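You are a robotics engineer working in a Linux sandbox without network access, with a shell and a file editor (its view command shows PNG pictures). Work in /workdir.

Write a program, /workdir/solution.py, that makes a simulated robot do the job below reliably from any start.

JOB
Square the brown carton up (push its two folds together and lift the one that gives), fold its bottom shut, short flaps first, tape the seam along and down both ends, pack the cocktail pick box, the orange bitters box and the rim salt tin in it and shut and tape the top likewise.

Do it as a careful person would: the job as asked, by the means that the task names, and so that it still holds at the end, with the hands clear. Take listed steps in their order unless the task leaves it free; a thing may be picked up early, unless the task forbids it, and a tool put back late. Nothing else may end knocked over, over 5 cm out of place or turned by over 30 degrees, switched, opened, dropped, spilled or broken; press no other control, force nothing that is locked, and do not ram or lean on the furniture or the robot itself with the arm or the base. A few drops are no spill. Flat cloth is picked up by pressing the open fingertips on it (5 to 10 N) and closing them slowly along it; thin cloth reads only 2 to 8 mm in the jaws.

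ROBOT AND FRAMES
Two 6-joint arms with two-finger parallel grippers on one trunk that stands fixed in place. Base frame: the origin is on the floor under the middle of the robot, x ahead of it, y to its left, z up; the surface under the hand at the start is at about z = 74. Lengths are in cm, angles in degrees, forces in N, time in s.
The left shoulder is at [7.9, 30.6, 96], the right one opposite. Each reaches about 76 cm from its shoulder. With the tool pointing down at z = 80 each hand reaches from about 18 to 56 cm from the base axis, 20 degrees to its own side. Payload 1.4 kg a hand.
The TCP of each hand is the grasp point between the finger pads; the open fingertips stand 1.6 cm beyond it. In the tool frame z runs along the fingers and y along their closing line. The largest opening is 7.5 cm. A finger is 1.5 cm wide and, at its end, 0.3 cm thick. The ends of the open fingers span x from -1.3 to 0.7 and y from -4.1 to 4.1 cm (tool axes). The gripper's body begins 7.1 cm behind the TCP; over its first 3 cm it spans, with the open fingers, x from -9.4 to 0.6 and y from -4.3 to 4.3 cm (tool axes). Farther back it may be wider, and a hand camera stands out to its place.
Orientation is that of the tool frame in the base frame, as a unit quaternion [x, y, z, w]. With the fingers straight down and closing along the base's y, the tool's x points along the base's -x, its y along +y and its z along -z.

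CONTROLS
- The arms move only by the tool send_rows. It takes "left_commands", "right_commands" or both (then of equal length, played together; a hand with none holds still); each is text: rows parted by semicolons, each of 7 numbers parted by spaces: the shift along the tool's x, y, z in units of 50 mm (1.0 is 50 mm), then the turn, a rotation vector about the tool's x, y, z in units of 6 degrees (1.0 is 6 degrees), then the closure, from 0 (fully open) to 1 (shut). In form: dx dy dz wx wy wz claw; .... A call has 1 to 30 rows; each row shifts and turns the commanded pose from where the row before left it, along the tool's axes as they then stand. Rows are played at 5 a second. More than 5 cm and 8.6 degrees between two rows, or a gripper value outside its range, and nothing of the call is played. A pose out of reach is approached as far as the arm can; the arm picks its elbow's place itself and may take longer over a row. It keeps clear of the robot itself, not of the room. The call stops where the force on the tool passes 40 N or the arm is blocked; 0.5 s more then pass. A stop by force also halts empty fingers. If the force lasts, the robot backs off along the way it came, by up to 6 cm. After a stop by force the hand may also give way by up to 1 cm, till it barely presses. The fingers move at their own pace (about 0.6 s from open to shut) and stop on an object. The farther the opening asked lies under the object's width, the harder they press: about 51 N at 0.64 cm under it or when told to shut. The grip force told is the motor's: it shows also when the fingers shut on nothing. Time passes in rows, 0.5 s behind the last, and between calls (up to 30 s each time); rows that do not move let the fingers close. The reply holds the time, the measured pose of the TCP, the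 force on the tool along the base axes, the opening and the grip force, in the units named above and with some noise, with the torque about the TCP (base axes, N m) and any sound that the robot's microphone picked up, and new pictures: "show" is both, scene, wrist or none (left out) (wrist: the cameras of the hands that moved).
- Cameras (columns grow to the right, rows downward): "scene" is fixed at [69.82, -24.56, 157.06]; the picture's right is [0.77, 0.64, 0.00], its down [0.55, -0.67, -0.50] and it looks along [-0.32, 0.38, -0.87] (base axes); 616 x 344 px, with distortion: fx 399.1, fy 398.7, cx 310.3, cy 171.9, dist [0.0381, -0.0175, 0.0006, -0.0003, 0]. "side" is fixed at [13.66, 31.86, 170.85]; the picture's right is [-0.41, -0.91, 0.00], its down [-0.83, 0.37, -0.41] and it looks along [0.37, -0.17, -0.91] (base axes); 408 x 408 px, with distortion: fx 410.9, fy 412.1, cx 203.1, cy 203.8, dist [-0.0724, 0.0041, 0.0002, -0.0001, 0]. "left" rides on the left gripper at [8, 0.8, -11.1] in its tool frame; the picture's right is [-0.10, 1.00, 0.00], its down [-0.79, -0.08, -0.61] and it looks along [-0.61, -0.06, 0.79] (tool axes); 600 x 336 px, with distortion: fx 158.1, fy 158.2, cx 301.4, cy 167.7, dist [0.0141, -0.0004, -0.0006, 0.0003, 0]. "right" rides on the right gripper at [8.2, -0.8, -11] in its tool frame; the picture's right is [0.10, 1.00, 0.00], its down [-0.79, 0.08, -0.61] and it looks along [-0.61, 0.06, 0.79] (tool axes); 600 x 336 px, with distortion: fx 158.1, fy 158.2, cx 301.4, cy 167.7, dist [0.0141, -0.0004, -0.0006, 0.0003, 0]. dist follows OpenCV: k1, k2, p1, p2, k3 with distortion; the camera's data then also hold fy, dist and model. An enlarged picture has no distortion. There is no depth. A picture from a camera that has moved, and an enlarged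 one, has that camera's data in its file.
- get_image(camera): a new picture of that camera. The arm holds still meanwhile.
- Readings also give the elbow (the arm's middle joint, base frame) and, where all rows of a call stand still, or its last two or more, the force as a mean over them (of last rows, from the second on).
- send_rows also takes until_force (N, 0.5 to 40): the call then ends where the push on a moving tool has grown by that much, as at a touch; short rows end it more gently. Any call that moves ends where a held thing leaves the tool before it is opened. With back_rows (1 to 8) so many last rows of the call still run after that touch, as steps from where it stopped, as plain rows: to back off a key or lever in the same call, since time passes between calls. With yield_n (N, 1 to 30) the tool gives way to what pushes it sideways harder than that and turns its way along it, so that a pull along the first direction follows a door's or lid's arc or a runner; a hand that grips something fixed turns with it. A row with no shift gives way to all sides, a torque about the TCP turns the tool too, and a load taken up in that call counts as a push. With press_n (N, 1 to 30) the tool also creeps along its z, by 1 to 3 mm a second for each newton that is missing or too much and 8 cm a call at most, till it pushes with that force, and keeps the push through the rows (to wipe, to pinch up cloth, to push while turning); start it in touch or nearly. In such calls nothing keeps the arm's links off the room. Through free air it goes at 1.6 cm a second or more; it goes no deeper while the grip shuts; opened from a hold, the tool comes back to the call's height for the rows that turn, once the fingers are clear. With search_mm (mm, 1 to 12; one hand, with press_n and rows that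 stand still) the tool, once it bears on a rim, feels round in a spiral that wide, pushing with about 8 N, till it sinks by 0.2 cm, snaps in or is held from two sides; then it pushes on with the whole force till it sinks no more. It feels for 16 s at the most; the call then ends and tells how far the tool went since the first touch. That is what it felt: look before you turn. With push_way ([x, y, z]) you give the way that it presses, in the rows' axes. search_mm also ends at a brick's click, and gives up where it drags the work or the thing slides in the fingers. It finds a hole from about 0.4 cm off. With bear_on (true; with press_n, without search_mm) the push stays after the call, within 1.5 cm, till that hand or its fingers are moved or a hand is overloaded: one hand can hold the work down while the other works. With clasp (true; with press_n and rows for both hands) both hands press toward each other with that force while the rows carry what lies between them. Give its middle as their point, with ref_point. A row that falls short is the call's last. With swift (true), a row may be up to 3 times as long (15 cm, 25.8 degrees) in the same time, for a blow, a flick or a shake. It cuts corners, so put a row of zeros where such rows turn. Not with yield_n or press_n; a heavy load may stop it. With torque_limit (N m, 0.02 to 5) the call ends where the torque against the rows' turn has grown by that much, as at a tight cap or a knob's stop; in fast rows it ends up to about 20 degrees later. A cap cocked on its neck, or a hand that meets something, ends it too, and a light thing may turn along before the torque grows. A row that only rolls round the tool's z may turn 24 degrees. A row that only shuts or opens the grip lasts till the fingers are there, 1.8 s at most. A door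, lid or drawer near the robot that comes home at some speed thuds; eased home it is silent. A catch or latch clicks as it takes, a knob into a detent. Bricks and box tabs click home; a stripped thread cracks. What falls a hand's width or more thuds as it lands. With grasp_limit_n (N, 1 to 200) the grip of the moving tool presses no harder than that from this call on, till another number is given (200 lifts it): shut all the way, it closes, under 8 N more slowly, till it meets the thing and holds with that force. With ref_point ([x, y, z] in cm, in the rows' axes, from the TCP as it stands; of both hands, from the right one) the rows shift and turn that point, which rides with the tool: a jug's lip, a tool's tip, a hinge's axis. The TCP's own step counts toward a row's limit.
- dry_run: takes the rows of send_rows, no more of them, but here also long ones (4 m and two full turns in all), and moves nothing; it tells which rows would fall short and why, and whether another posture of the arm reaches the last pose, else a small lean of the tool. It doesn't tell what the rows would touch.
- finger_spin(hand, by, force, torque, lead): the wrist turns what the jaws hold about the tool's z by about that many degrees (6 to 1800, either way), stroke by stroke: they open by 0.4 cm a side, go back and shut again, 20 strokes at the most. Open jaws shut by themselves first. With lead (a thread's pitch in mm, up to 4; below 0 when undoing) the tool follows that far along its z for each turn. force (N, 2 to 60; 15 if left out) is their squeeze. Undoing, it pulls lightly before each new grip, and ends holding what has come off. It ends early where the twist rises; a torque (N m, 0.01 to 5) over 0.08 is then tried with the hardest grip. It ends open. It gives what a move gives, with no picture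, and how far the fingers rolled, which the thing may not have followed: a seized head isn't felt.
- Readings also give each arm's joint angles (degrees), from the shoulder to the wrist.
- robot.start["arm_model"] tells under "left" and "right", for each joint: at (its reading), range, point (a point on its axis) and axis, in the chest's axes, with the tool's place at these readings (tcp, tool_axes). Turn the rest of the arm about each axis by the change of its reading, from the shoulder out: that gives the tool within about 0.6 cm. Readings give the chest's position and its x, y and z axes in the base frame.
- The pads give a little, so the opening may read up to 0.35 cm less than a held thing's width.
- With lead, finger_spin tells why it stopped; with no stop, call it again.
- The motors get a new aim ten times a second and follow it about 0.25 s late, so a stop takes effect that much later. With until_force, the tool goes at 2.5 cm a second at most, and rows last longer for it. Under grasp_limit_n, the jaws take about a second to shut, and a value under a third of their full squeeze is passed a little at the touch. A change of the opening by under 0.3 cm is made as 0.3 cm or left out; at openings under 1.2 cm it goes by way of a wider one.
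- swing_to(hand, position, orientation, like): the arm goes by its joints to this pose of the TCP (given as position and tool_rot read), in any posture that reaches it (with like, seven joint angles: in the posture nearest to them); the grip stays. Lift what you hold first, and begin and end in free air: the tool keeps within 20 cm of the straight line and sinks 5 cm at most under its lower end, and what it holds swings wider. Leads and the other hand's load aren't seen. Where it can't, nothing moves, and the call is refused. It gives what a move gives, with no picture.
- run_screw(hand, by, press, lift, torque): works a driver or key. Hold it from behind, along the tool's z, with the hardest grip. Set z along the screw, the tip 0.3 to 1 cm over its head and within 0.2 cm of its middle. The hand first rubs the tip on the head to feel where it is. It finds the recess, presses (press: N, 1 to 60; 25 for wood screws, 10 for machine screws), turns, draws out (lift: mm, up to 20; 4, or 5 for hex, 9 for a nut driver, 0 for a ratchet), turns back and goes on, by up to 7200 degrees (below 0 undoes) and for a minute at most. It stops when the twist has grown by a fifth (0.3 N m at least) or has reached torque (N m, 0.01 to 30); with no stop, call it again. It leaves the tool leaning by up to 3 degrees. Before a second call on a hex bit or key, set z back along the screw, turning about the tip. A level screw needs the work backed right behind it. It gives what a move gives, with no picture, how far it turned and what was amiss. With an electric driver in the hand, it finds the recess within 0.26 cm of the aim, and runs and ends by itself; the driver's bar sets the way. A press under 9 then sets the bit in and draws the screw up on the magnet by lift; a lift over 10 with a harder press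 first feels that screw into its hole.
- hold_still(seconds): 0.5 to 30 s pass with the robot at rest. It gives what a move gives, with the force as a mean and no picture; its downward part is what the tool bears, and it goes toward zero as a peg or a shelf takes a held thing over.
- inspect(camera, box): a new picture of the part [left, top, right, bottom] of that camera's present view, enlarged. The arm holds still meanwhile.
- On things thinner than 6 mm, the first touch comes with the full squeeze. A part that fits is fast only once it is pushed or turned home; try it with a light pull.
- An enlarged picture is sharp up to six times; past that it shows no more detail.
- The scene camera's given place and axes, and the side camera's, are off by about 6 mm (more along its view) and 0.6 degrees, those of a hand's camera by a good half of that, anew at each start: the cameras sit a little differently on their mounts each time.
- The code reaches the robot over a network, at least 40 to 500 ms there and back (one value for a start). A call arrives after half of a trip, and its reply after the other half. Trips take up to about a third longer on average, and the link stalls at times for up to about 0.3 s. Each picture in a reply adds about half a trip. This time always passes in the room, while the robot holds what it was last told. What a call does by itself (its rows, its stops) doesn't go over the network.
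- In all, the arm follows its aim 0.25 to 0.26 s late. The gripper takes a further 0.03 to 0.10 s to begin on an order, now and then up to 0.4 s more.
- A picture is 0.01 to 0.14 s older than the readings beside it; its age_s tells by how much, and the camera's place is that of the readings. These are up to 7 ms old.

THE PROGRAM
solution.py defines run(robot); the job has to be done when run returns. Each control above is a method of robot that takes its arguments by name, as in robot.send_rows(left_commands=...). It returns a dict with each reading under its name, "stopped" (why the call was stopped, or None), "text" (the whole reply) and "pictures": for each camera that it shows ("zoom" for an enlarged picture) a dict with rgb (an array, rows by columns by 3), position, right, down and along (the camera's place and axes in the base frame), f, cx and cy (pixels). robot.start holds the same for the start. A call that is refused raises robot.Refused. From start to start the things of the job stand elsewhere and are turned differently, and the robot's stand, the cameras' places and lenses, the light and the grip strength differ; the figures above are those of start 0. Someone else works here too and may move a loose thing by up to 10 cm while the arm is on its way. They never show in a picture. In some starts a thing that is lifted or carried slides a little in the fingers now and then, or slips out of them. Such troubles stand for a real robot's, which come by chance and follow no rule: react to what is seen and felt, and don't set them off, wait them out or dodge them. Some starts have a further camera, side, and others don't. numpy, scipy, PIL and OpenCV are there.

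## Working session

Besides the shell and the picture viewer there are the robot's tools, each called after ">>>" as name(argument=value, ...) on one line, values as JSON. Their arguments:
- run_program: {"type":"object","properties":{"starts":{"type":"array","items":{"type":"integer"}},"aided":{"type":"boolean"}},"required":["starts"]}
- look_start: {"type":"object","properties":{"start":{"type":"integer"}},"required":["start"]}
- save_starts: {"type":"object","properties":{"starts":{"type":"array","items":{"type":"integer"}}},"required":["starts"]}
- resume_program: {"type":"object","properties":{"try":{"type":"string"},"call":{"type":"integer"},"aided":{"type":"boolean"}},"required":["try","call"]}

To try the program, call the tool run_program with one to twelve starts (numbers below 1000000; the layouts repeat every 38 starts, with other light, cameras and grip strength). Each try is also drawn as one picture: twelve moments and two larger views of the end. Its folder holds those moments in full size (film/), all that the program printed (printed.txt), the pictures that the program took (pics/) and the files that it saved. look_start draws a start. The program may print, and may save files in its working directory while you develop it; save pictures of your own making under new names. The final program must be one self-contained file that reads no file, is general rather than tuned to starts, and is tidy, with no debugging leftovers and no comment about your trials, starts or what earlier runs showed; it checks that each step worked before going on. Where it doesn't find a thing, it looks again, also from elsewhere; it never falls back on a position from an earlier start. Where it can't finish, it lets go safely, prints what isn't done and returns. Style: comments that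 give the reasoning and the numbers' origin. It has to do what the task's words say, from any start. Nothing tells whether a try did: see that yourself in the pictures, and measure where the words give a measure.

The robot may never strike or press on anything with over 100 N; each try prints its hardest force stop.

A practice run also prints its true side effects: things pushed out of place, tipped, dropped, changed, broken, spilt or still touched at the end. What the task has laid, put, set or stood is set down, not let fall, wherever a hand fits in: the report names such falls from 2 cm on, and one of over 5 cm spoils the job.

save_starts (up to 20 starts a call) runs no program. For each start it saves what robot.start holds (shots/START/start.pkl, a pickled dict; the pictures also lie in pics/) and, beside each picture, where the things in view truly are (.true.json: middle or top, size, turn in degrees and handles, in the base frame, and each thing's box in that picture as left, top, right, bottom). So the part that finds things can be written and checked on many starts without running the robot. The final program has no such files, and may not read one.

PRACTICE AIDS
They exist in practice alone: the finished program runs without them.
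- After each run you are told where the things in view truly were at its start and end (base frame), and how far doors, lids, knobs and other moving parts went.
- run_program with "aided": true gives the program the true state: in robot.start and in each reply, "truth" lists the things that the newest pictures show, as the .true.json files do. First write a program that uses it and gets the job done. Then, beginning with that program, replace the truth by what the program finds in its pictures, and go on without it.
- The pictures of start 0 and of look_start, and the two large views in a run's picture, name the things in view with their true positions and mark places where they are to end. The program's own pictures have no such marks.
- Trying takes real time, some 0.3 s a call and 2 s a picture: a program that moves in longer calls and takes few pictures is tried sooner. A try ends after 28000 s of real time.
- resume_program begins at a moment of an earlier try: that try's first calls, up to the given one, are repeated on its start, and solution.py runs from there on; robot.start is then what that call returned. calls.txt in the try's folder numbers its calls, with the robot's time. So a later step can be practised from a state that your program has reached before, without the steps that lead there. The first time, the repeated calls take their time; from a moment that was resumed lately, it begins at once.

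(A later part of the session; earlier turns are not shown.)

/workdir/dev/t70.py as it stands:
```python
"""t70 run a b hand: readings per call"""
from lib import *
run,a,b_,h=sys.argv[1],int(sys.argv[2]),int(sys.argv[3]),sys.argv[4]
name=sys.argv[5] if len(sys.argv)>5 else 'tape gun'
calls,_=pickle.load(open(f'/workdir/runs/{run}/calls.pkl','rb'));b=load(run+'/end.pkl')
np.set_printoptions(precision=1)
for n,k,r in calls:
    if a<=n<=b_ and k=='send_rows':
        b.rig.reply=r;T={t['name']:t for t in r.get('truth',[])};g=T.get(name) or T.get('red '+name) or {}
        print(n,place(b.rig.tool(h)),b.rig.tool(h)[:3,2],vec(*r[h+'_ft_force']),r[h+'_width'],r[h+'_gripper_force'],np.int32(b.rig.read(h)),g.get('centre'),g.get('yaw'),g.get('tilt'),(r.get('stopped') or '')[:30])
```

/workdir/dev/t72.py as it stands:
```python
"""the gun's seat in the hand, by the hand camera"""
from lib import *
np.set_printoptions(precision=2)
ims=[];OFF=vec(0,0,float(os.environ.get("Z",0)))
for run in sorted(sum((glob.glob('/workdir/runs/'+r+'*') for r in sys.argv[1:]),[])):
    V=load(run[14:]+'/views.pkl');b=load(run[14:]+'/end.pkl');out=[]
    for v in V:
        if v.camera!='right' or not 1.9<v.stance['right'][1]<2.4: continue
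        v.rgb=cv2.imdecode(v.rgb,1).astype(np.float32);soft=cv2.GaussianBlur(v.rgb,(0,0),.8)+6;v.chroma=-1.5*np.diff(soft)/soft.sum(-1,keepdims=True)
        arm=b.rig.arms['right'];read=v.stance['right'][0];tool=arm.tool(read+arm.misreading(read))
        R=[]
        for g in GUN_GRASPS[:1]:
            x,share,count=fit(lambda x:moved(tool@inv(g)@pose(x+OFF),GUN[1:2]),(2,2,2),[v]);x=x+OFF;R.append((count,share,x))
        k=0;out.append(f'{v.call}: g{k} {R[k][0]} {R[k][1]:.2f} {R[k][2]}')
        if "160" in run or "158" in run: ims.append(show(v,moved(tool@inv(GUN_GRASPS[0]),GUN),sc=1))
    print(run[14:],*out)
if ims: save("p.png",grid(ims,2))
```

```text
truly, at the end (base frame, cm): brown carton middle [47.4, -1.2, 79.2], turned -57.0 degrees; brown carton back top flap middle [38.1, -8.1, 84.3], turned to 90.4 degrees (shut 90.0, open 0.0); brown carton back wall middle [34.9, -10.2, 79.2], turned to 92.5 degrees (shut 90.0, open 0.0); brown carton right top flap middle [44.8, -11.5, 83.9], turned to 90.2 degrees (shut 90.0, open 0.0); brown carton left top flap middle [37.5, 0.1, 83.9], turned to 90.1 degrees (shut 90.0, open 0.0); brown carton front top flap middle [44.2, -3.3, 84.3], turned to 90.3 degrees (shut 90.0, open 0.0); brown carton left wall middle [35.3, 3.2, 79.2], turned to 87.5 degrees (shut 90.0, open 0.0); brown carton right wall middle [47.0, -14.6, 79.2], turned to 87.5 degrees (shut 90.0, open 0.0); gift board middle [36.6, 31.8, 74.4], turned 11.0 degrees; red tape gun middle [39.3, -40.3, 77.8], turned -5.0 degrees; tape gun board middle [39.2, -40.7, 74.4], turned -96.0 degrees
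truly, parts that move: brown carton front bottom flap turns from 90 (shut) to 0 (open) degrees: 0 at the start, -31.1 to 90.4 on the way, 90 at the end; brown carton left bottom flap turns from 90 (shut) to 0 (open) degrees: 0 at the start, -1.3 to 154.3 on the way, 89.7 at the end; brown carton left wall turns from 90 (shut) to 0 (open) degrees: 2 at the start, 2 to 135 on the way, 87.5 at the end; brown carton back bottom flap turns from 90 (shut) to 0 (open) degrees: 0 at the start, -4.8 to 90.4 on the way, 90 at the end; brown carton back wall turns from 90 (shut) to 0 (open) degrees: 178 at the start, 45 to 178 on the way, 92.5 at the end; brown carton right wall turns from 90 (shut) to 0 (open) degrees: 2 at the start, 2 to 135 on the way, 87.5 at the end; brown carton left top flap turns from 90 (shut) to 0 (open) degrees: 0 at the start, 0 to 122.3 on the way, 90.1 at the end; brown carton front top flap turns from 90 (shut) to 0 (open) degrees: 0 at the start, -0.3 to 90.5 on the way, 90.3 at the end

start 172: the program ran to its end; ended at 1617 s after 737 calls; force stops 0; side effects: none; picture: runs/089_start172/film.png
truly, at the start (base frame, cm): brown carton middle [34.7, 7.5, 74.2], turned -96.0 degrees; cocktail pick box middle [37.5, 37.3, 76.0], turned 148.0 degrees; brown carton inside top [30.2, 8.0, 81.8], turned -96.0 degrees; orange bitters box middle [32.8, 29.6, 76.9], turned 148.0 degrees; rim salt tin middle [42.5, 45.2, 76.8], turned 148.0 degrees; gift board middle [37.8, 37.7, 74.4], turned 148.0 degrees; brown carton back bottom flap middle [24.2, -6.5, 75.1], turned to 0.0 degrees (shut 90.0, open 0.0); brown carton front bottom flap middle [25.8, 8.4, 74.2], turned to 0.0 degrees (shut 90.0, open 0.0); brown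 carton back wall middle [33.1, -7.4, 75.1], turned to 178.0 degrees (shut 90.0, open 0.0); brown carton left bottom flap middle [26.6, 11.4, 74.8], turned to 0.0 degrees (shut 90.0, open 0.0); brown carton left wall middle [35.0, 10.5, 74.8], turned to 2.0 degrees (shut 90.0, open 0.0); brown carton right bottom flap middle [24.3, -9.5, 74.4], turned to -0.0 degrees (shut 90.0, open 0.0); brown carton right wall middle [32.7, -10.4, 74.4], turned to 2.0 degrees (shut 90.0, open 0.0); brown carton back top flap middle [41.9, -8.4, 75.1], turned to 0.0 degrees (shut 90.0, open 0.0); brown carton front top flap middle [43.5, 6.5, 74.2], turned to 0.0 degrees (shut 90.0, open 0.0); brown carton left top flap middle [43.4, 9.6, 74.8], turned to 0.0 degrees (shut 90.0, open 0.0)
truly, at the end (base frame, cm): brown carton middle [41.0, -3.3, 79.2], turned 144.0 degrees; brown carton right top flap middle [40.1, 6.6, 83.9], turned to 90.0 degrees (shut 90.0, open 0.0); brown carton right wall middle [37.1, 9.0, 79.2], turned to 92.2 degrees (shut 90.0, open 0.0); brown carton front top flap middle [43.2, -0.3, 84.3], turned to 90.2 degrees (shut 90.0, open 0.0); brown carton back top flap middle [48.2, 5.6, 84.3], turned to 90.3 degrees (shut 90.0, open 0.0); brown carton back wall middle [50.5, 8.7, 79.2], turned to 87.8 degrees (shut 90.0, open 0.0); red tape gun middle [40.2, -31.3, 77.8], turned -16.0 degrees; brown carton left top flap middle [51.4, -1.2, 83.9], turned to 90.0 degrees (shut 90.0, open 0.0); tape gun board middle [40.3, -31.5, 74.4], turned -106.0 degrees; gift board middle [37.8, 37.7, 74.4], turned 148.0 degrees; brown carton left wall middle [54.4, -3.6, 79.2], turned to 92.2 degrees (shut 90.0, open 0.0)
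truly, parts that move: brown carton back bottom flap turns from 90 (shut) to 0 (open) degrees: 0 at the start, 0 to 90.4 on the way, 90 at the end; brown carton front bottom flap turns from 90 (shut) to 0 (open) degrees: 0 at the start, 0 to 90.4 on the way, 90 at the end; brown carton back wall turns from 90 (shut) to 0 (open) degrees: 178 at the start, 45 to 178 on the way, 87.8 at the end; brown carton left bottom flap turns from 90 (shut) to 0 (open) degrees: 0 at the start, 0 to 154.7 on the way, 89.7 at the end; brown carton left wall turns from 90 (shut) to 0 (open) degrees: 2 at the start, 2 to 135 on the way, 92.2 at the end; brown carton right bottom flap turns from 90 (shut) to 0 (open) degrees: -0 at the start, -0 to 151.3 on the way, 89.7 at the end; brown carton right wall turns from 90 (shut) to 0 (open) degrees: 2 at the start, 2 to 135 on the way, 92.2 at the end; brown carton back top flap turns from 90 (shut) to 0 (open) degrees: 0 at the start, -0.3 to 90.3 on the way, 90.3 at the end

start 173: the program ran to its end; ended at 1564 s after 673 calls; force stops 0; side effects: none; picture: runs/089_start173/film.png
truly, at the start (base frame, cm): brown carton middle [34.8, 12.3, 74.2], turned -90.0 degrees; cocktail pick box middle [43.9, 40.0, 76.0], turned -80.0 degrees; brown carton inside top [30.3, 12.3, 81.8], turned -90.0 degrees; orange bitters box middle [52.8, 41.5, 76.9], turned -80.0 degrees; rim salt tin middle [34.7, 38.4, 76.8], turned -80.0 degrees; brown carton back bottom flap middle [25.9, -2.7, 75.1], turned to 0.0 degrees (shut 90.0, open 0.0); brown carton front bottom flap middle [25.9, 12.3, 74.2], turned to 0.0 degrees (shut 90.0, open 0.0); brown carton back wall middle [34.8, -2.7, 75.1], turned to 178.0 degrees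 (shut 90.0, open 0.0); brown carton right bottom flap middle [26.3, -5.7, 74.4], turned to -0.0 degrees (shut 90.0, open 0.0); brown carton left bottom flap middle [26.3, 15.3, 74.8], turned to 0.0 degrees (shut 90.0, open 0.0); brown carton right wall middle [34.8, -5.7, 74.4], turned to 2.0 degrees (shut 90.0, open 0.0); brown carton left wall middle [34.8, 15.3, 74.8], turned to 2.0 degrees (shut 90.0, open 0.0); brown carton back top flap middle [43.7, -2.7, 75.1], turned to 0.0 degrees (shut 90.0, open 0.0); brown carton front top flap middle [43.7, 12.3, 74.2], turned to 0.0 degrees (shut 90.0, open 0.0); brown carton right top flap middle [43.3, -5.7, 74.4], turned to -0.0 degrees (shut 90.0, open 0.0); brown carton left top flap middle [43.3, 15.3, 74.8], turned to 0.0 degrees (shut 90.0, open 0.0)
truly, at the end (base frame, cm): brown carton middle [43.8, 17.8, 79.2], turned -18.0 degrees; brown carton left top flap middle [35.2, 12.8, 83.9], turned to 90.0 degrees (shut 90.0, open 0.0); brown carton left wall middle [31.6, 13.8, 79.2], turned to 87.5 degrees (shut 90.0, open 0.0); brown carton front top flap middle [42.6, 14.2, 84.3], turned to 90.3 degrees (shut 90.0, open 0.0); brown carton back top flap middle [40.8, 6.7, 84.3], turned to 90.2 degrees (shut 90.0, open 0.0); brown carton right top flap middle [48.2, 8.1, 83.9], turned to 90.0 degrees (shut 90.0, open 0.0); brown carton back wall middle [39.6, 3.1, 79.2], turned to 92.5 degrees (shut 90.0, open 0.0); red tape gun middle [37.7, -29.2, 77.8], turned 1.0 degrees; tape gun board middle [37.8, -29.2, 74.4], turned -90.0 degrees; brown carton right wall middle [51.8, 7.1, 79.2], turned to 87.5 degrees (shut 90.0, open 0.0); gift board middle [43.4, 39.9, 74.4], turned -80.0 degrees
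truly, parts that move: brown carton back bottom flap turns from 90 (shut) to 0 (open) degrees: 0 at the start, 0 to 90.4 on the way, 90 at the end; brown carton front bottom flap turns from 90 (shut) to 0 (open) degrees: 0 at the start, 0 to 90.4 on the way, 90 at the end; brown carton back wall turns from 90 (shut) to 0 (open) degrees: 178 at the start, 45 to 178 on the way, 92.5 at the end; brown carton right bottom flap turns from 90 (shut) to 0 (open) degrees: -0 at the start, -0 to 152.6 on the way, 89.7 at the end; brown carton left bottom flap turns from 90 (shut) to 0 (open) degrees: 0 at the start, 0 to 151.1 on the way, 89.7 at the end; brown carton right wall turns from 90 (shut) to 0 (open) degrees: 2 at the start, 2 to 135 on the way, 87.5 at the end; brown carton left wall turns from 90 (shut) to 0 (open) degrees: 2 at the start, 2 to 135 on the way, 87.5 at the end; brown carton back top flap turns from 90 (shut) to 0 (open) degrees: 0 at the start, -0.9 to 90.3 on the way, 90.2 at the end

start 175: the program ran to its end; ended at 2225 s after 893 calls; force stops 0; side effects: none; picture: runs/089_start175/film.png
truly, at the start (base frame, cm): brown carton middle [41.0, 9.5, 74.2], turned -85.0 degrees; cocktail pick box middle [43.4, 42.1, 76.0], turned 176.0 degrees; brown carton inside top [36.6, 9.2, 81.8], turned -85.0 degrees; orange bitters box middle [42.7, 33.1, 76.9], turned 176.0 degrees; rim salt tin middle [44.1, 51.4, 76.8], turned 176.0 degrees; brown carton front bottom flap middle [32.2, 8.8, 74.2], turned to 0.0 degrees (shut 90.0, open 0.0); brown carton back bottom flap middle [33.4, -6.1, 75.1], turned to 0.0 degrees (shut 90.0, open 0.0); brown carton left bottom flap middle [32.3, 11.8, 74.8], turned to 0.0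 degrees (shut 90.0, open 0.0); brown carton right bottom flap middle [34.1, -9.1, 74.4], turned to -0.0 degrees (shut 90.0, open 0.0); brown carton back wall middle [42.3, -5.4, 75.1], turned to 178.0 degrees (shut 90.0, open 0.0); brown carton left wall middle [40.8, 12.6, 74.8], turned to 2.0 degrees (shut 90.0, open 0.0); gift board middle [43.4, 42.6, 74.4], turned 176.0 degrees; brown carton right wall middle [42.6, -8.4, 74.4], turned to 2.0 degrees (shut 90.0, open 0.0); brown carton left top flap middle [49.2, 13.3, 74.8], turned to 0.0 degrees (shut 90.0, open 0.0); brown carton front top flap middle [49.9, 10.3, 74.2], turned to 0.0 degrees (shut 90.0, open 0.0); brown carton back top flap middle [51.2, -4.6, 75.1], turned to 0.0 degrees (shut 90.0, open 0.0)
truly, at the end (base frame, cm): brown carton middle [45.1, 17.9, 79.2], turned -18.0 degrees; brown carton left top flap middle [36.6, 12.7, 83.9], turned to 90.0 degrees (shut 90.0, open 0.0); brown carton left wall middle [32.9, 13.8, 79.2], turned to 87.4 degrees (shut 90.0, open 0.0); brown carton front top flap middle [44.0, 14.2, 84.3], turned to 90.3 degrees (shut 90.0, open 0.0); brown carton back top flap middle [42.2, 6.7, 84.3], turned to 90.2 degrees (shut 90.0, open 0.0); brown carton left bottom flap middle [36.6, 12.7, 74.5], turned to 89.7 degrees (shut 90.0, open 0.0); brown carton right top flap middle [49.6, 8.2, 83.9], turned to 90.0 degrees (shut 90.0, open 0.0); brown carton back wall middle [41.0, 3.1, 79.2], turned to 92.6 degrees (shut 90.0, open 0.0); brown carton right wall middle [53.2, 7.2, 79.2], turned to 87.4 degrees (shut 90.0, open 0.0); gift board middle [43.4, 42.6, 74.4], turned 176.0 degrees; red tape gun middle [48.1, -27.2, 77.8], turned 1.0 degrees; tape gun board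 middle [48.4, -27.5, 74.4], turned -89.0 degrees
truly, parts that move: brown carton front bottom flap turns from 90 (shut) to 0 (open) degrees: 0 at the start, -7.5 to 90.4 on the way, 90 at the end; brown carton back bottom flap turns from 90 (shut) to 0 (open) degrees: 0 at the start, 0 to 90.4 on the way, 90 at the end; brown carton left bottom flap turns from 90 (shut) to 0 (open) degrees: 0 at the start, 0 to 154.7 on the way, 89.7 at the end; brown carton right bottom flap turns from 90 (shut) to 0 (open) degrees: -0 at the start, -0 to 154.2 on the way, 89.7 at the end; brown carton back wall turns from 90 (shut) to 0 (open) degrees: 178 at the start, 45 to 178 on the way, 92.6 at the end; brown carton left wall turns from 90 (shut) to 0 (open) degrees: 2 at the start, 2 to 135 on the way, 87.4 at the end; brown carton right wall turns from 90 (shut) to 0 (open) degrees: 2 at the start, 2 to 135 on the way, 87.4 at the end; brown carton left top flap turns from 90 (shut) to 0 (open) degrees: 0 at the start, 0 to 119 on the way, 90 at the end

start 178: the program did not end by itself; ended at 468 s after 250 calls; force stops 0; side effects: none; picture: runs/089_start178/film.png
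truly, at the start (base frame, cm): brown carton middle [29.8, 12.3, 74.2], turned -90.0 degrees; cocktail pick box middle [27.4, 47.6, 76.0], turned 37.0 degrees; brown carton inside top [25.3, 12.3, 81.8], turned -90.0 degrees; orange bitters box middle [22.0, 54.8, 76.9], turned 37.0 degrees; rim salt tin middle [33.0, 40.2, 76.8], turned 37.0 degrees; brown carton back wall middle [29.8, -2.7, 75.1], turned to 178.0 degrees (shut 90.0, open 0.0); brown carton back bottom flap middle [20.9, -2.7, 75.1], turned to 0.0 degrees (shut 90.0, open 0.0); brown carton front bottom flap middle [20.9, 12.3, 74.2], turned to 0.0 degrees (shut 90.0, open 0.0); brown carton left wall middle [29.8, 15.3, 74.8], turned to 2.0 degrees (shut 90.0, open 0.0); brown carton right wall middle [29.8, -5.7, 74.4], turned to 2.0 degrees (shut 90.0, open 0.0); brown carton left bottom flap middle [21.3, 15.3, 74.8], turned to 0.0 degrees (shut 90.0, open 0.0); brown carton right bottom flap middle [21.3, -5.7, 74.4], turned to -0.0 degrees (shut 90.0, open 0.0); brown carton back top flap middle [38.7, -2.7, 75.1], turned to 0.0 degrees (shut 90.0, open 0.0); gift board middle [27.7, 47.2, 74.4], turned 37.0 degrees; brown carton front top flap middle [38.7, 12.3, 74.2], turned to 0.0 degrees (shut 90.0, open 0.0); brown carton left top flap middle [38.3, 15.3, 74.8], turned to 0.0 degrees (shut 90.0, open 0.0)
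truly, at the end (base frame, cm): brown carton middle [20.4, 11.6, 86.6], turned -87.0 degrees; cocktail pick box middle [27.4, 47.6, 76.0], turned 37.0 degrees; brown carton inside top [28.0, 12.0, 91.1], turned -87.0 degrees; orange bitters box middle [22.0, 54.8, 76.9], turned 37.0 degrees; rim salt tin middle [33.0, 40.2, 76.8], turned 37.0 degrees; brown carton front bottom flap middle [23.4, 11.7, 94.0], turned to 52.7 degrees (shut 90.0, open 0.0); red tape gun middle [32.6, -28.4, 77.8], turned -60.0 degrees; brown carton left bottom flap middle [27.8, 19.0, 91.2], turned to 92.5 degrees (shut 90.0, open 0.0); brown carton back bottom flap middle [32.7, 12.5, 94.0], turned to 52.6 degrees (shut 90.0, open 0.0); tape gun board middle [32.8, -29.2, 74.4], turned -90.0 degrees; brown carton right bottom flap middle [28.3, 5.2, 91.2], turned to 92.6 degrees (shut 90.0, open 0.0); brown carton left wall middle [27.5, 22.8, 86.6], turned to 91.2 degrees (shut 90.0, open 0.0); brown carton right wall middle [28.6, 1.4, 86.6], turned to 91.2 degrees (shut 90.0, open 0.0); brown carton back wall middle [35.7, 12.7, 86.6], turned to 88.8 degrees (shut 90.0, open 0.0); brown carton front top flap middle [20.4, 11.6, 77.8], turned to 0.4 degrees (shut 90.0, open 0.0); brown carton left top flap middle [27.5, 22.8, 78.2], turned to -0.0 degrees (shut 90.0, open 0.0)
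truly, parts that move: brown carton back wall turns from 90 (shut) to 0 (open) degrees: 178 at the start, 45 to 178 on the way, 88.8 at the end; brown carton back bottom flap turns from 90 (shut) to 0 (open) degrees: 0 at the start, -1 to 90.4 on the way, 52.6 at the end; brown carton front bottom flap turns from 90 (shut) to 0 (open) degrees: 0 at the start, 0 to 90.5 on the way, 52.7 at the end; brown carton left wall turns from 90 (shut) to 0 (open) degrees: 2 at the start, 2 to 135 on the way, 91.2 at the end; brown carton right wall turns from 90 (shut) to 0 (open) degrees: 2 at the start, 2 to 135 on the way, 91.2 at the end; brown carton left bottom flap turns from 90 (shut) to 0 (open) degrees: 0 at the start, 0 to 153.4 on the way, 92.5 at the end; brown carton right bottom flap turns from 90 (shut) to 0 (open) degrees: -0 at the start, -0 to 156.1 on the way, 92.6 at the end; brown carton back top flap turns from 90 (shut) to 0 (open) degrees: 0 at the start, 0 to 3 on the way, 1.4 at the end

start 183: the program did not end by itself; ended at 436 s after 239 calls; force stops 0; side effects: none; picture: runs/089_start183/film.png
truly, at the start (base frame, cm): brown carton middle [34.4, 3.2, 74.2], turned -83.0 degrees; cocktail pick box middle [32.9, 32.7, 76.0], turned 20.0 degrees; brown carton inside top [29.9, 2.6, 81.8], turned -83.0 degrees; orange bitters box middle [29.8, 41.1, 76.9], turned 20.0 degrees; rim salt tin middle [36.1, 23.9, 76.8], turned 20.0 degrees; gift board middle [33.1, 32.2, 74.4], turned 20.0 degrees; brown carton front bottom flap middle [25.6, 2.0, 74.2], turned to 0.0 degrees (shut 90.0, open 0.0); brown carton left bottom flap middle [25.6, 5.1, 74.8], turned to 0.0 degrees (shut 90.0, open 0.0); brown carton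 back bottom flap middle [27.4, -12.8, 75.1], turned to 0.0 degrees (shut 90.0, open 0.0); brown carton left wall middle [34.0, 6.1, 74.8], turned to 2.0 degrees (shut 90.0, open 0.0); brown carton back wall middle [36.3, -11.7, 75.1], turned to 178.0 degrees (shut 90.0, open 0.0); brown carton left top flap middle [42.4, 7.2, 74.8], turned to 0.0 degrees (shut 90.0, open 0.0); brown carton front top flap middle [43.2, 4.3, 74.2], turned to 0.0 degrees (shut 90.0, open 0.0); brown carton back top flap middle [45.1, -10.6, 75.1], turned to 0.0 degrees (shut 90.0, open 0.0)
truly, at the end (base frame, cm): brown carton middle [28.7, 2.8, 86.6], turned -100.0 degrees; cocktail pick box middle [32.9, 32.7, 76.0], turned 20.0 degrees; brown carton inside top [36.3, 1.5, 91.1], turned -100.0 degrees; orange bitters box middle [29.8, 41.1, 76.9], turned 20.0 degrees; rim salt tin middle [36.1, 23.9, 76.8], turned 20.0 degrees; brown carton back bottom flap middle [40.8, 0.1, 94.0], turned to 52.7 degrees (shut 90.0, open 0.0); brown carton front bottom flap middle [31.7, 2.3, 94.0], turned to 52.6 degrees (shut 90.0, open 0.0); brown carton right bottom flap middle [35.2, -5.6, 91.2], turned to 92.1 degrees (shut 90.0, open 0.0); brown carton left bottom flap middle [37.3, 8.0, 91.2], turned to 91.7 degrees (shut 90.0, open 0.0); brown carton back wall middle [43.8, -0.4, 86.6], turned to 92.1 degrees (shut 90.0, open 0.0); brown carton front top flap middle [28.7, 2.8, 77.8], turned to 0.2 degrees (shut 90.0, open 0.0); brown carton right wall middle [34.4, -9.3, 86.6], turned to 87.9 degrees (shut 90.0, open 0.0); brown carton left wall middle [38.1, 11.7, 86.6], turned to 87.9 degrees (shut 90.0, open 0.0); brown carton right top flap middle [34.4, -9.3, 78.2], turned to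 -0.0 degrees (shut 90.0, open 0.0); brown carton left top flap middle [38.1, 11.7, 78.2], turned to 0.0 degrees (shut 90.0, open 0.0); brown carton back top flap middle [43.6, -0.4, 77.8], turned to 1.8 degrees (shut 90.0, open 0.0)
truly, parts that move: brown carton front bottom flap turns from 90 (shut) to 0 (open) degrees: 0 at the start, 0 to 90.4 on the way, 52.6 at the end; brown carton left bottom flap turns from 90 (shut) to 0 (open) degrees: 0 at the start, 0 to 152.6 on the way, 91.7 at the end; brown carton back bottom flap turns from 90 (shut) to 0 (open) degrees: 0 at the start, 0 to 90.4 on the way, 52.7 at the end; brown carton left wall turns from 90 (shut) to 0 (open) degrees: 2 at the start, 2 to 135 on the way, 87.9 at the end; brown carton back wall turns from 90 (shut) to 0 (open) degrees: 178 at the start, 45 to 178 on the way, 92.1 at the end; brown carton left top flap turns from 90 (shut) to 0 (open) degrees: 0 at the start, 0 to 0 on the way, 0 at the end; brown carton front top flap turns from 90 (shut) to 0 (open) degrees: 0 at the start, -0.9 to 2.5 on the way, 0.2 at the end; brown carton back top flap turns from 90 (shut) to 0 (open) degrees: 0 at the start, 0 to 3.5 on the way, 1.8 at the end
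```

```bash
cd /workdir/dev; ./S 089 170 6 2>&1 | head -90; ls ../runs/089_start178 ../runs/089_start183; tail -5 ../runs/089_start178/printed.txt ../runs/089_start183/printed.txt; tail -3 ../runs/089_start178/calls.txt; cat /tmp/D.txt; pgrep -af t21; free -m
```

```text
089_start158: s0@0 s1@66 s2@98 s3@220 s4@312 s5@342 s6@385 s7@410 s8@437 s9@537 s10@607  2293s cpu 328
626 DONE 2317s
089_start160: s0@0 s1@65 s2@98 s3@255  493s cpu 28
312 MISHAP Trouble('the gun has slid in the fingers') lay_strip:2359 < tape_seam:2472
341 MISHAP Trouble('the gun has slid in the fingers') lay_strip:2359 < tape_seam:2472
371 MISHAP Trouble('the gun has slid in the fingers') lay_strip:2359 < tape_seam:2472
406 MISHAP Trouble('the gun has slid in the fingers') lay_strip:2359 < tape_seam:2472
436 MISHAP Trouble('the gun has slid in the fingers') lay_strip:2359 < tape_seam:2472
466 MISHAP Trouble('the gun has slid in the fingers') lay_strip:2359 < tape_seam:2472
089_start165: s0@0 s1@65 s2@98 s3@230 s4@321 s5@350 s6@394 s7@418 s8@445 s9@544 s10@653  2364s cpu 253
584 [False, np.True_] [-0.5  0.7  0.2]
672 DONE 2389s
089_start166: s0@0 s1@64 s2@117 s3@254 s4@346 s5@391 s6@463 s7@489 s8@534 s9@636 s10@714  2308s cpu 259
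733 DONE 2334s
089_start167: s0@0 s1@63 s2@94 s3@218 s4@311 s5@340 s6@382 s7@406 s8@432 s9@533 s10@601  2354s cpu 367
620 DONE 2379s
089_start169: s0@0 s1@65 s2@135 s3@259 s4@386 s5@416 s6@498 s7@546 s8@574 s9@674 s10@743  2904s cpu 515
272 MISHAP Blocked("stopped in row 9 (right hand): the force on the tool changed by as much as was asked; the commanded pose now lies on the row's line, as far along as t
457 MISHAP Blocked('stopped in row 6 (left hand): the held thing left the tool; the commanded pose is now the measured one') drive:807 < move:788 < go:1012 < lower_in:255
508 MISHAP Blocked('stopped in row 9 (left hand): the held thing left the tool; the commanded pose is now the measured one') drive:807 < move:788 < take:2131 < lower_in:2
762 DONE 2930s
089_start170: s0@0 s1@65 s2@116 s3@310 s4@398 s5@427 s6@487 s7@512 s8@538 s9@654 s10@721  2294s cpu 247
740 DONE 2325s
089_start172: s0@0 s1@65 s2@117 s3@254 s4@342 s5@386 s6@430 s7@455 s8@481 s9@608 s10@712  2084s cpu 159
551 BLOCKED row 2 (row 2: the arm would meet the robot's body; short by 0.3 cm and 1.0 degrees) |C 42.3 -2.6 79.2 y -160.0 t 90 W 92 b 90 - 90 90 t 88 92 76 6
648 [False, np.True_] [-0.9  0.5  0. ]
731 DONE 2116s
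089_start173: s0@0 s1@63 s2@96 s3@229 s4@336 s5@383 s6@428 s7@453 s8@479 s9@579 s10@648  1987s cpu 143
667 DONE 2017s
089_start175: s0@0 s1@63 s2@95 s3@231 s4@533 s5@577 s6@623 s7@671 s8@697 s9@798 s10@868  2647s cpu 194
302 [True, np.True_, False, False] [-0.1  0.4  0.5] |C 38.4 0.8 86.6 y -17.0 t 90 W 88 b 93 93 90 90 t 0 - 5 -3
342 [False, np.True_] [-1.  -0.   0.1]
378 [False, np.False_] [-1.1  0.1  0.5]
439 MISHAP Trouble('the tape does not stick') tape_seam:2480
467 [False, np.True_] [-1.1  0.1  0.4]
634 MISHAP Blocked('stopped in row 6 (left hand): the held thing left the tool; the commanded pose is now the measured one') drive:807 < move:788 < go:1012 < lower_in:255
grep: /workdir/runs/089_start178/log.txt: No such file or directory
grep: /workdir/runs/089_start178/log.txt: No such file or directory
089_start178:  
grep: /workdir/runs/089_start178/log.txt: No such file or directory
grep: /workdir/runs/089_start183/log.txt: No such file or directory
grep: /workdir/runs/089_start183/log.txt: No such file or directory
089_start183:  
grep: /workdir/runs/089_start183/log.txt: No such file or directory
../runs/089_start178:
calls.txt
cp_at108_108.pkl
cp_at136_136.pkl
cp_at167_167.pkl
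cp_at191_191.pkl
cp_at250_250.pkl
cp_at94_94.pkl
cp_s0_0.pkl
cp_s1_62.pkl
cp_s2_94.pkl
cp_s3_230.pkl
film
film.png
pics
printed.txt
solution.py

../runs/089_start183:
calls.txt
cp_at117_117.pkl
cp_at132_132.pkl
cp_at161_161.pkl
cp_at191_191.pkl
cp_at215_215.pkl
cp_s0_0.pkl
cp_s1_67.pkl
cp_s2_117.pkl
cp_s3_239.pkl
film
film.png
pics
printed.txt
solution.py
248 467.7 s get_image
249 467.8 s get_image
250 468.0 s get_image
               total        used        free      shared  buff/cache   available
Mem:            3984         765        2938          13         539        3219
Swap:              0           0           0tail: option used in invalid context -- 5
```

```bash
cd /workdir/dev && for r in 178 183; do tail -n 3 ../runs/089_start$r/printed.txt; done; dmesg 2>/dev/null | tail -5; cat /sys/fs/cgroup/memory.events 2>/dev/null; grep -h " hub" ../runs/089_*/log.txt | tr '\n' ';'; echo; ./A 089_start160 255 350 150; python3 t70.py 089_start160 296 320 right | cut -c1-150; cat /tmp/d0.txt /tmp/d1.txt | tr '\n' ';'
```

```text
277 hub [ 0.1  0.2 -0.3] 13;573 hub [ 0.   0.1 -0.2] 13;312 hub [ 0.6 -0.8  1.4] 8;341 hub [ 0.6 -0.7  1.4] 8;371 hub [ 0.1 -0.8  1.2] 9;406 hub [ 0.7 -0.8  1.5] 8;436 hub [ 0.7 -0.8  1.3] 8;466 hub [-0.2 -0.8  0.7] 9;288 hub [-0.2  0.3 -0.3] 16;580 hub [ 0.   0.3 -0.2] 15;619 hub [ 0.   0.3 -0.1] 15;310 hub [ 0.1  0.2 -0.3] 13;677 hub [-0.3  0.2 -0.5] 15;274 hub [-0.2  0.3 -0.4] 15;568 hub [ 0.   0.3 -0.2] 15;353 hub [-0.1  0.2 -0.2] 15;709 hub [-0.   0.3 -0.3] 15;365 hub [-0.3  0.3 -0.1] 15;688 hub [-0.1  0.3 -0.6] 14;310 hub [-0.1  0.3 -0.2] 13;644 hub [0.2 0.4 0.1] 13;680 hub [-0.1  0.4 -0.5] 14;300 hub [-0.   0.2 -0.4] 15;613 hub [-0.   0.2 -0.1] 15;287 hub [ 0.1  0.3 -0.9] 15;338 hub [ 0.2  0.2 -0.3] 15;374 hub [-0.2  0.2 -0.3] 16;463 hub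 [-0.2  0.3 -0.4] 15;498 hub [-0.3  0.2 -0.4] 16;832 hub [-0.1  0.3  0. ] 15;
255 look [6.9 9. 7.8 6.9 9. 7.5] [0.5 0.] 87.32 [50.8] 0.6 |C 31.8 -3.2 86.6 y -73.0 t 90 W 87 b 92 94 53 53 t - 0 1 1
255 == s3 tape the bottom 493s cpu 28
255 position -1 0.70 [41. 0] 147 107
255 fetch tape gun 0.92 [0. 0. 0] 40.0
255 take tape gun 1.00 right
261 locate tape gun 0.82 1 0.9
275 locate tape gun 0.72 1 0.3
275 position -1 0.70 [41. 0] 147 107
275 carry it 1.00
283 |C 31.9 -3.4 86.7 y -73.0 t 90 W 87 b 92 94 53 53 t 0 0 1 1
285 |C 37.0 -6.9 88.0 y -34.0 t 88 W 87 b 92 94 53 53 t 0 0 1 1
291 look [8.3 1.] [0.2 -0.3] 87.10 0.5 |C 36.9 -6.9 86.6 y -34.0 t 90 W 87 b 92 94 53 53 t 0 0 1 1
291 take tape gun 1.00 right
298 locate tape gun 0.90 1 0.5
302 tape it 0.79
312 hub [0.6 -0.8 1.4] 8
312 MISHAP Troublethe gun has slid in the fingers lay_strip:2359 < tape_seam:2472
325 take tape gun 1.00 right
330 locate tape gun 0.86 1 0.1
334 tape it 0.77
341 hub [0.6 -0.7 1.4] 8
341 MISHAP Troublethe gun has slid in the fingers lay_strip:2359 < tape_seam:2472
299 [ 40.1 -39.   83.2] [ 0. -0. -1.] [ 0.3 -0.9 -0.3] 4.76 0.2 [-20  21 113  43  -1 107] [41.8, -34.8, 77.8] 45.0 0 
300 [ 40.1 -39.2  78.3] [ 0. -0. -1.] [-0.1  0.3 -0.3] 4.76 0.0 [-21  28 117  33  -1 107] [41.8, -34.8, 77.8] 45.0 0 
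301 [ 40.  -39.2  78.3] [ 0. -0. -1.] [-2.6  1.3  2.2] 2.19 57.3 [-21  28 117  33  -1 107] [42.0, -35.1, 77.8] 46.0 0 
302 [ 40.1 -39.   83.2] [ 0. -0. -1.] [-0.1 -0.5 -4.7] 2.19 56.8 [-21  21 114  43  -1 107] [42.1, -35.1, 82.6] 46.0 0 
303 [ 40.1 -39.   83.2] [ 0. -0. -1.] [-0.3 -0.7 -5.7] 2.19 57.0 [-21  21 114  43  -1 107] [42.1, -35.1, 82.6] 46.0 0 
304 [ 40.1 -39.   83.2] [ 0. -0. -1.] [ 0.7 -0.7 -5. ] 2.19 56.1 [-21  21 114  43  -1 107] [42.1, -35.1, 82.6] 46.0 0 
305 [ 61.  -13.7 103.9] [ 0.6  0.8 -0. ] [ 1.2  0.2 -3.6] 2.19 56.7 [  2  33  93 -36  53   9] [62.1, -14.4, 98.8] 150.0 89 
306 [ 61.  -13.7 103.9] [ 0.6  0.8 -0. ] [-0.3  0.1 -4. ] 2.19 56.6 [  2  33  93 -36  53   9] [62.1, -14.4, 98.8] 150.0 89 
307 [ 61.  -13.7 103.9] [ 0.6  0.8 -0. ] [ 0.3 -0.4 -4.3] 2.19 56.7 [  2  33  93 -36  53   9] [62.1, -14.4, 98.8] 150.0 89 
313 [ 48.4 -36.5  87. ] [ 0.4  0.1 -0.9] [ 2.3 -1.4 -4.2] 2.19 57.1 [-18  22 109  27   9  88] [48.6, -32.1, 86.6] 72.0 22 
314 [ 40.2 -39.1  83.3] [ 0. -0. -1.] [ 2.6 -0.9 -5.3] 2.19 56.5 [-21  21 114  42  -1 107] [42.2, -35.0, 82.7] 46.0 1 
315 [ 40.1 -39.   78.4] [ 0. -0. -1.] [ 0.4 -1.  -3. ] 2.19 56.4 [-21  27 118  32  -1 107] [42.1, -35.0, 77.9] 46.0 1 
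316 [ 40.  -39.1  78.2] [ 0. -0. -1.] [ 2.1 -0.5  7.1] 2.19 56.9 [-21  28 117  33  -1 107] [42.1, -35.0, 77.8] 46.0 0 
317 [ 40.  -39.1  78.2] [ 0. -0. -1.] [1.  0.3 1.5] 4.78 0.1 [-21  28 117  32  -1 107] [42.1, -35.0, 77.8] 46.0 0 
318 [ 40.  -39.1  78.2] [ 0. -0. -1.] [-0.4 -0.4  1.5] 4.78 0.0 [-21  28 117  32  -1 107] [42.1, -35.0, 77.8] 46.0 0 
319 [ 40.1 -39.   82.9] [ 0. -0. -1.] [ 0.  -0.9 -1.4] 4.78 0.1 [-20  22 113  43  -1 107] [42.1, -35.0, 77.8] 46.0 0 
320 [ 40.1 -39.   82.9] [ 0. -0. -1.] [ 0.9  0.1 -1.4] 4.78 0.0 [-20  22 113  43  -1 107] [42.1, -35.0, 77.8] 46.0 0 
0 carries 7 fetches 1  86s;2 carries 6 fetches 2  130s;4 carries 7 fetches 2  626s;6 carries 6 fetches 1  1031s;8 carries 9 fetches 1  207s;10 carries 8 fetches 1  125s;12 carries 10 fetches 1  286s;14 carries 10 fetches 1  180s;16 carries 10 fetches 1  219s;18 carries 7 fetches 1  183s;20 carries 9 fetches 1  133s;1 carries 8 fetches 1  78s;3 carries 7 fetches 3  129s;5 carries 8 fetches 1  577s;7 carries 9 fetches 1  273s;9 carries 0 fetches 0  s1 TTHE HANDS CANNOT GET AT THE CARTON TO SQUARE begin<sq 59s;11 carries 7 fetches 1  720s;13 carries 7 fetches 1  421s;15 carries 7 fetches 1  214s;17 carries 7 fetches 1  405s;19 carries 9 fetches 3  86s;21 carries 10 fetches 1  96s;23 carries 8 fetches 1  64s;25 carries 9 fetches 2  77s;27 carries 10 fetches 1  76s;
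```

```bash
cd /workdir/dev && python3 t72.py 089_start160 | cut -c1-300
```

```text
089_start160 311: g0 8 0.62 [ 0.57 -0.77  1.39] 312: g0 8 0.62 [ 0.62 -0.76  1.41] 340: g0 8 0.62 [ 0.55 -0.73  1.4 ] 341: g0 8 0.62 [ 0.62 -0.72  1.44] 370: g0 12 0.92 [ 0.45 -0.34  2.53] 371: g0 9 0.60 [ 0.07 -0.8   1.19] 405: g0 7 0.58 [ 0.73 -0.78  1.57] 406: g0 8 0.62 [ 0.7  -0.75  1.51] 435: g
```

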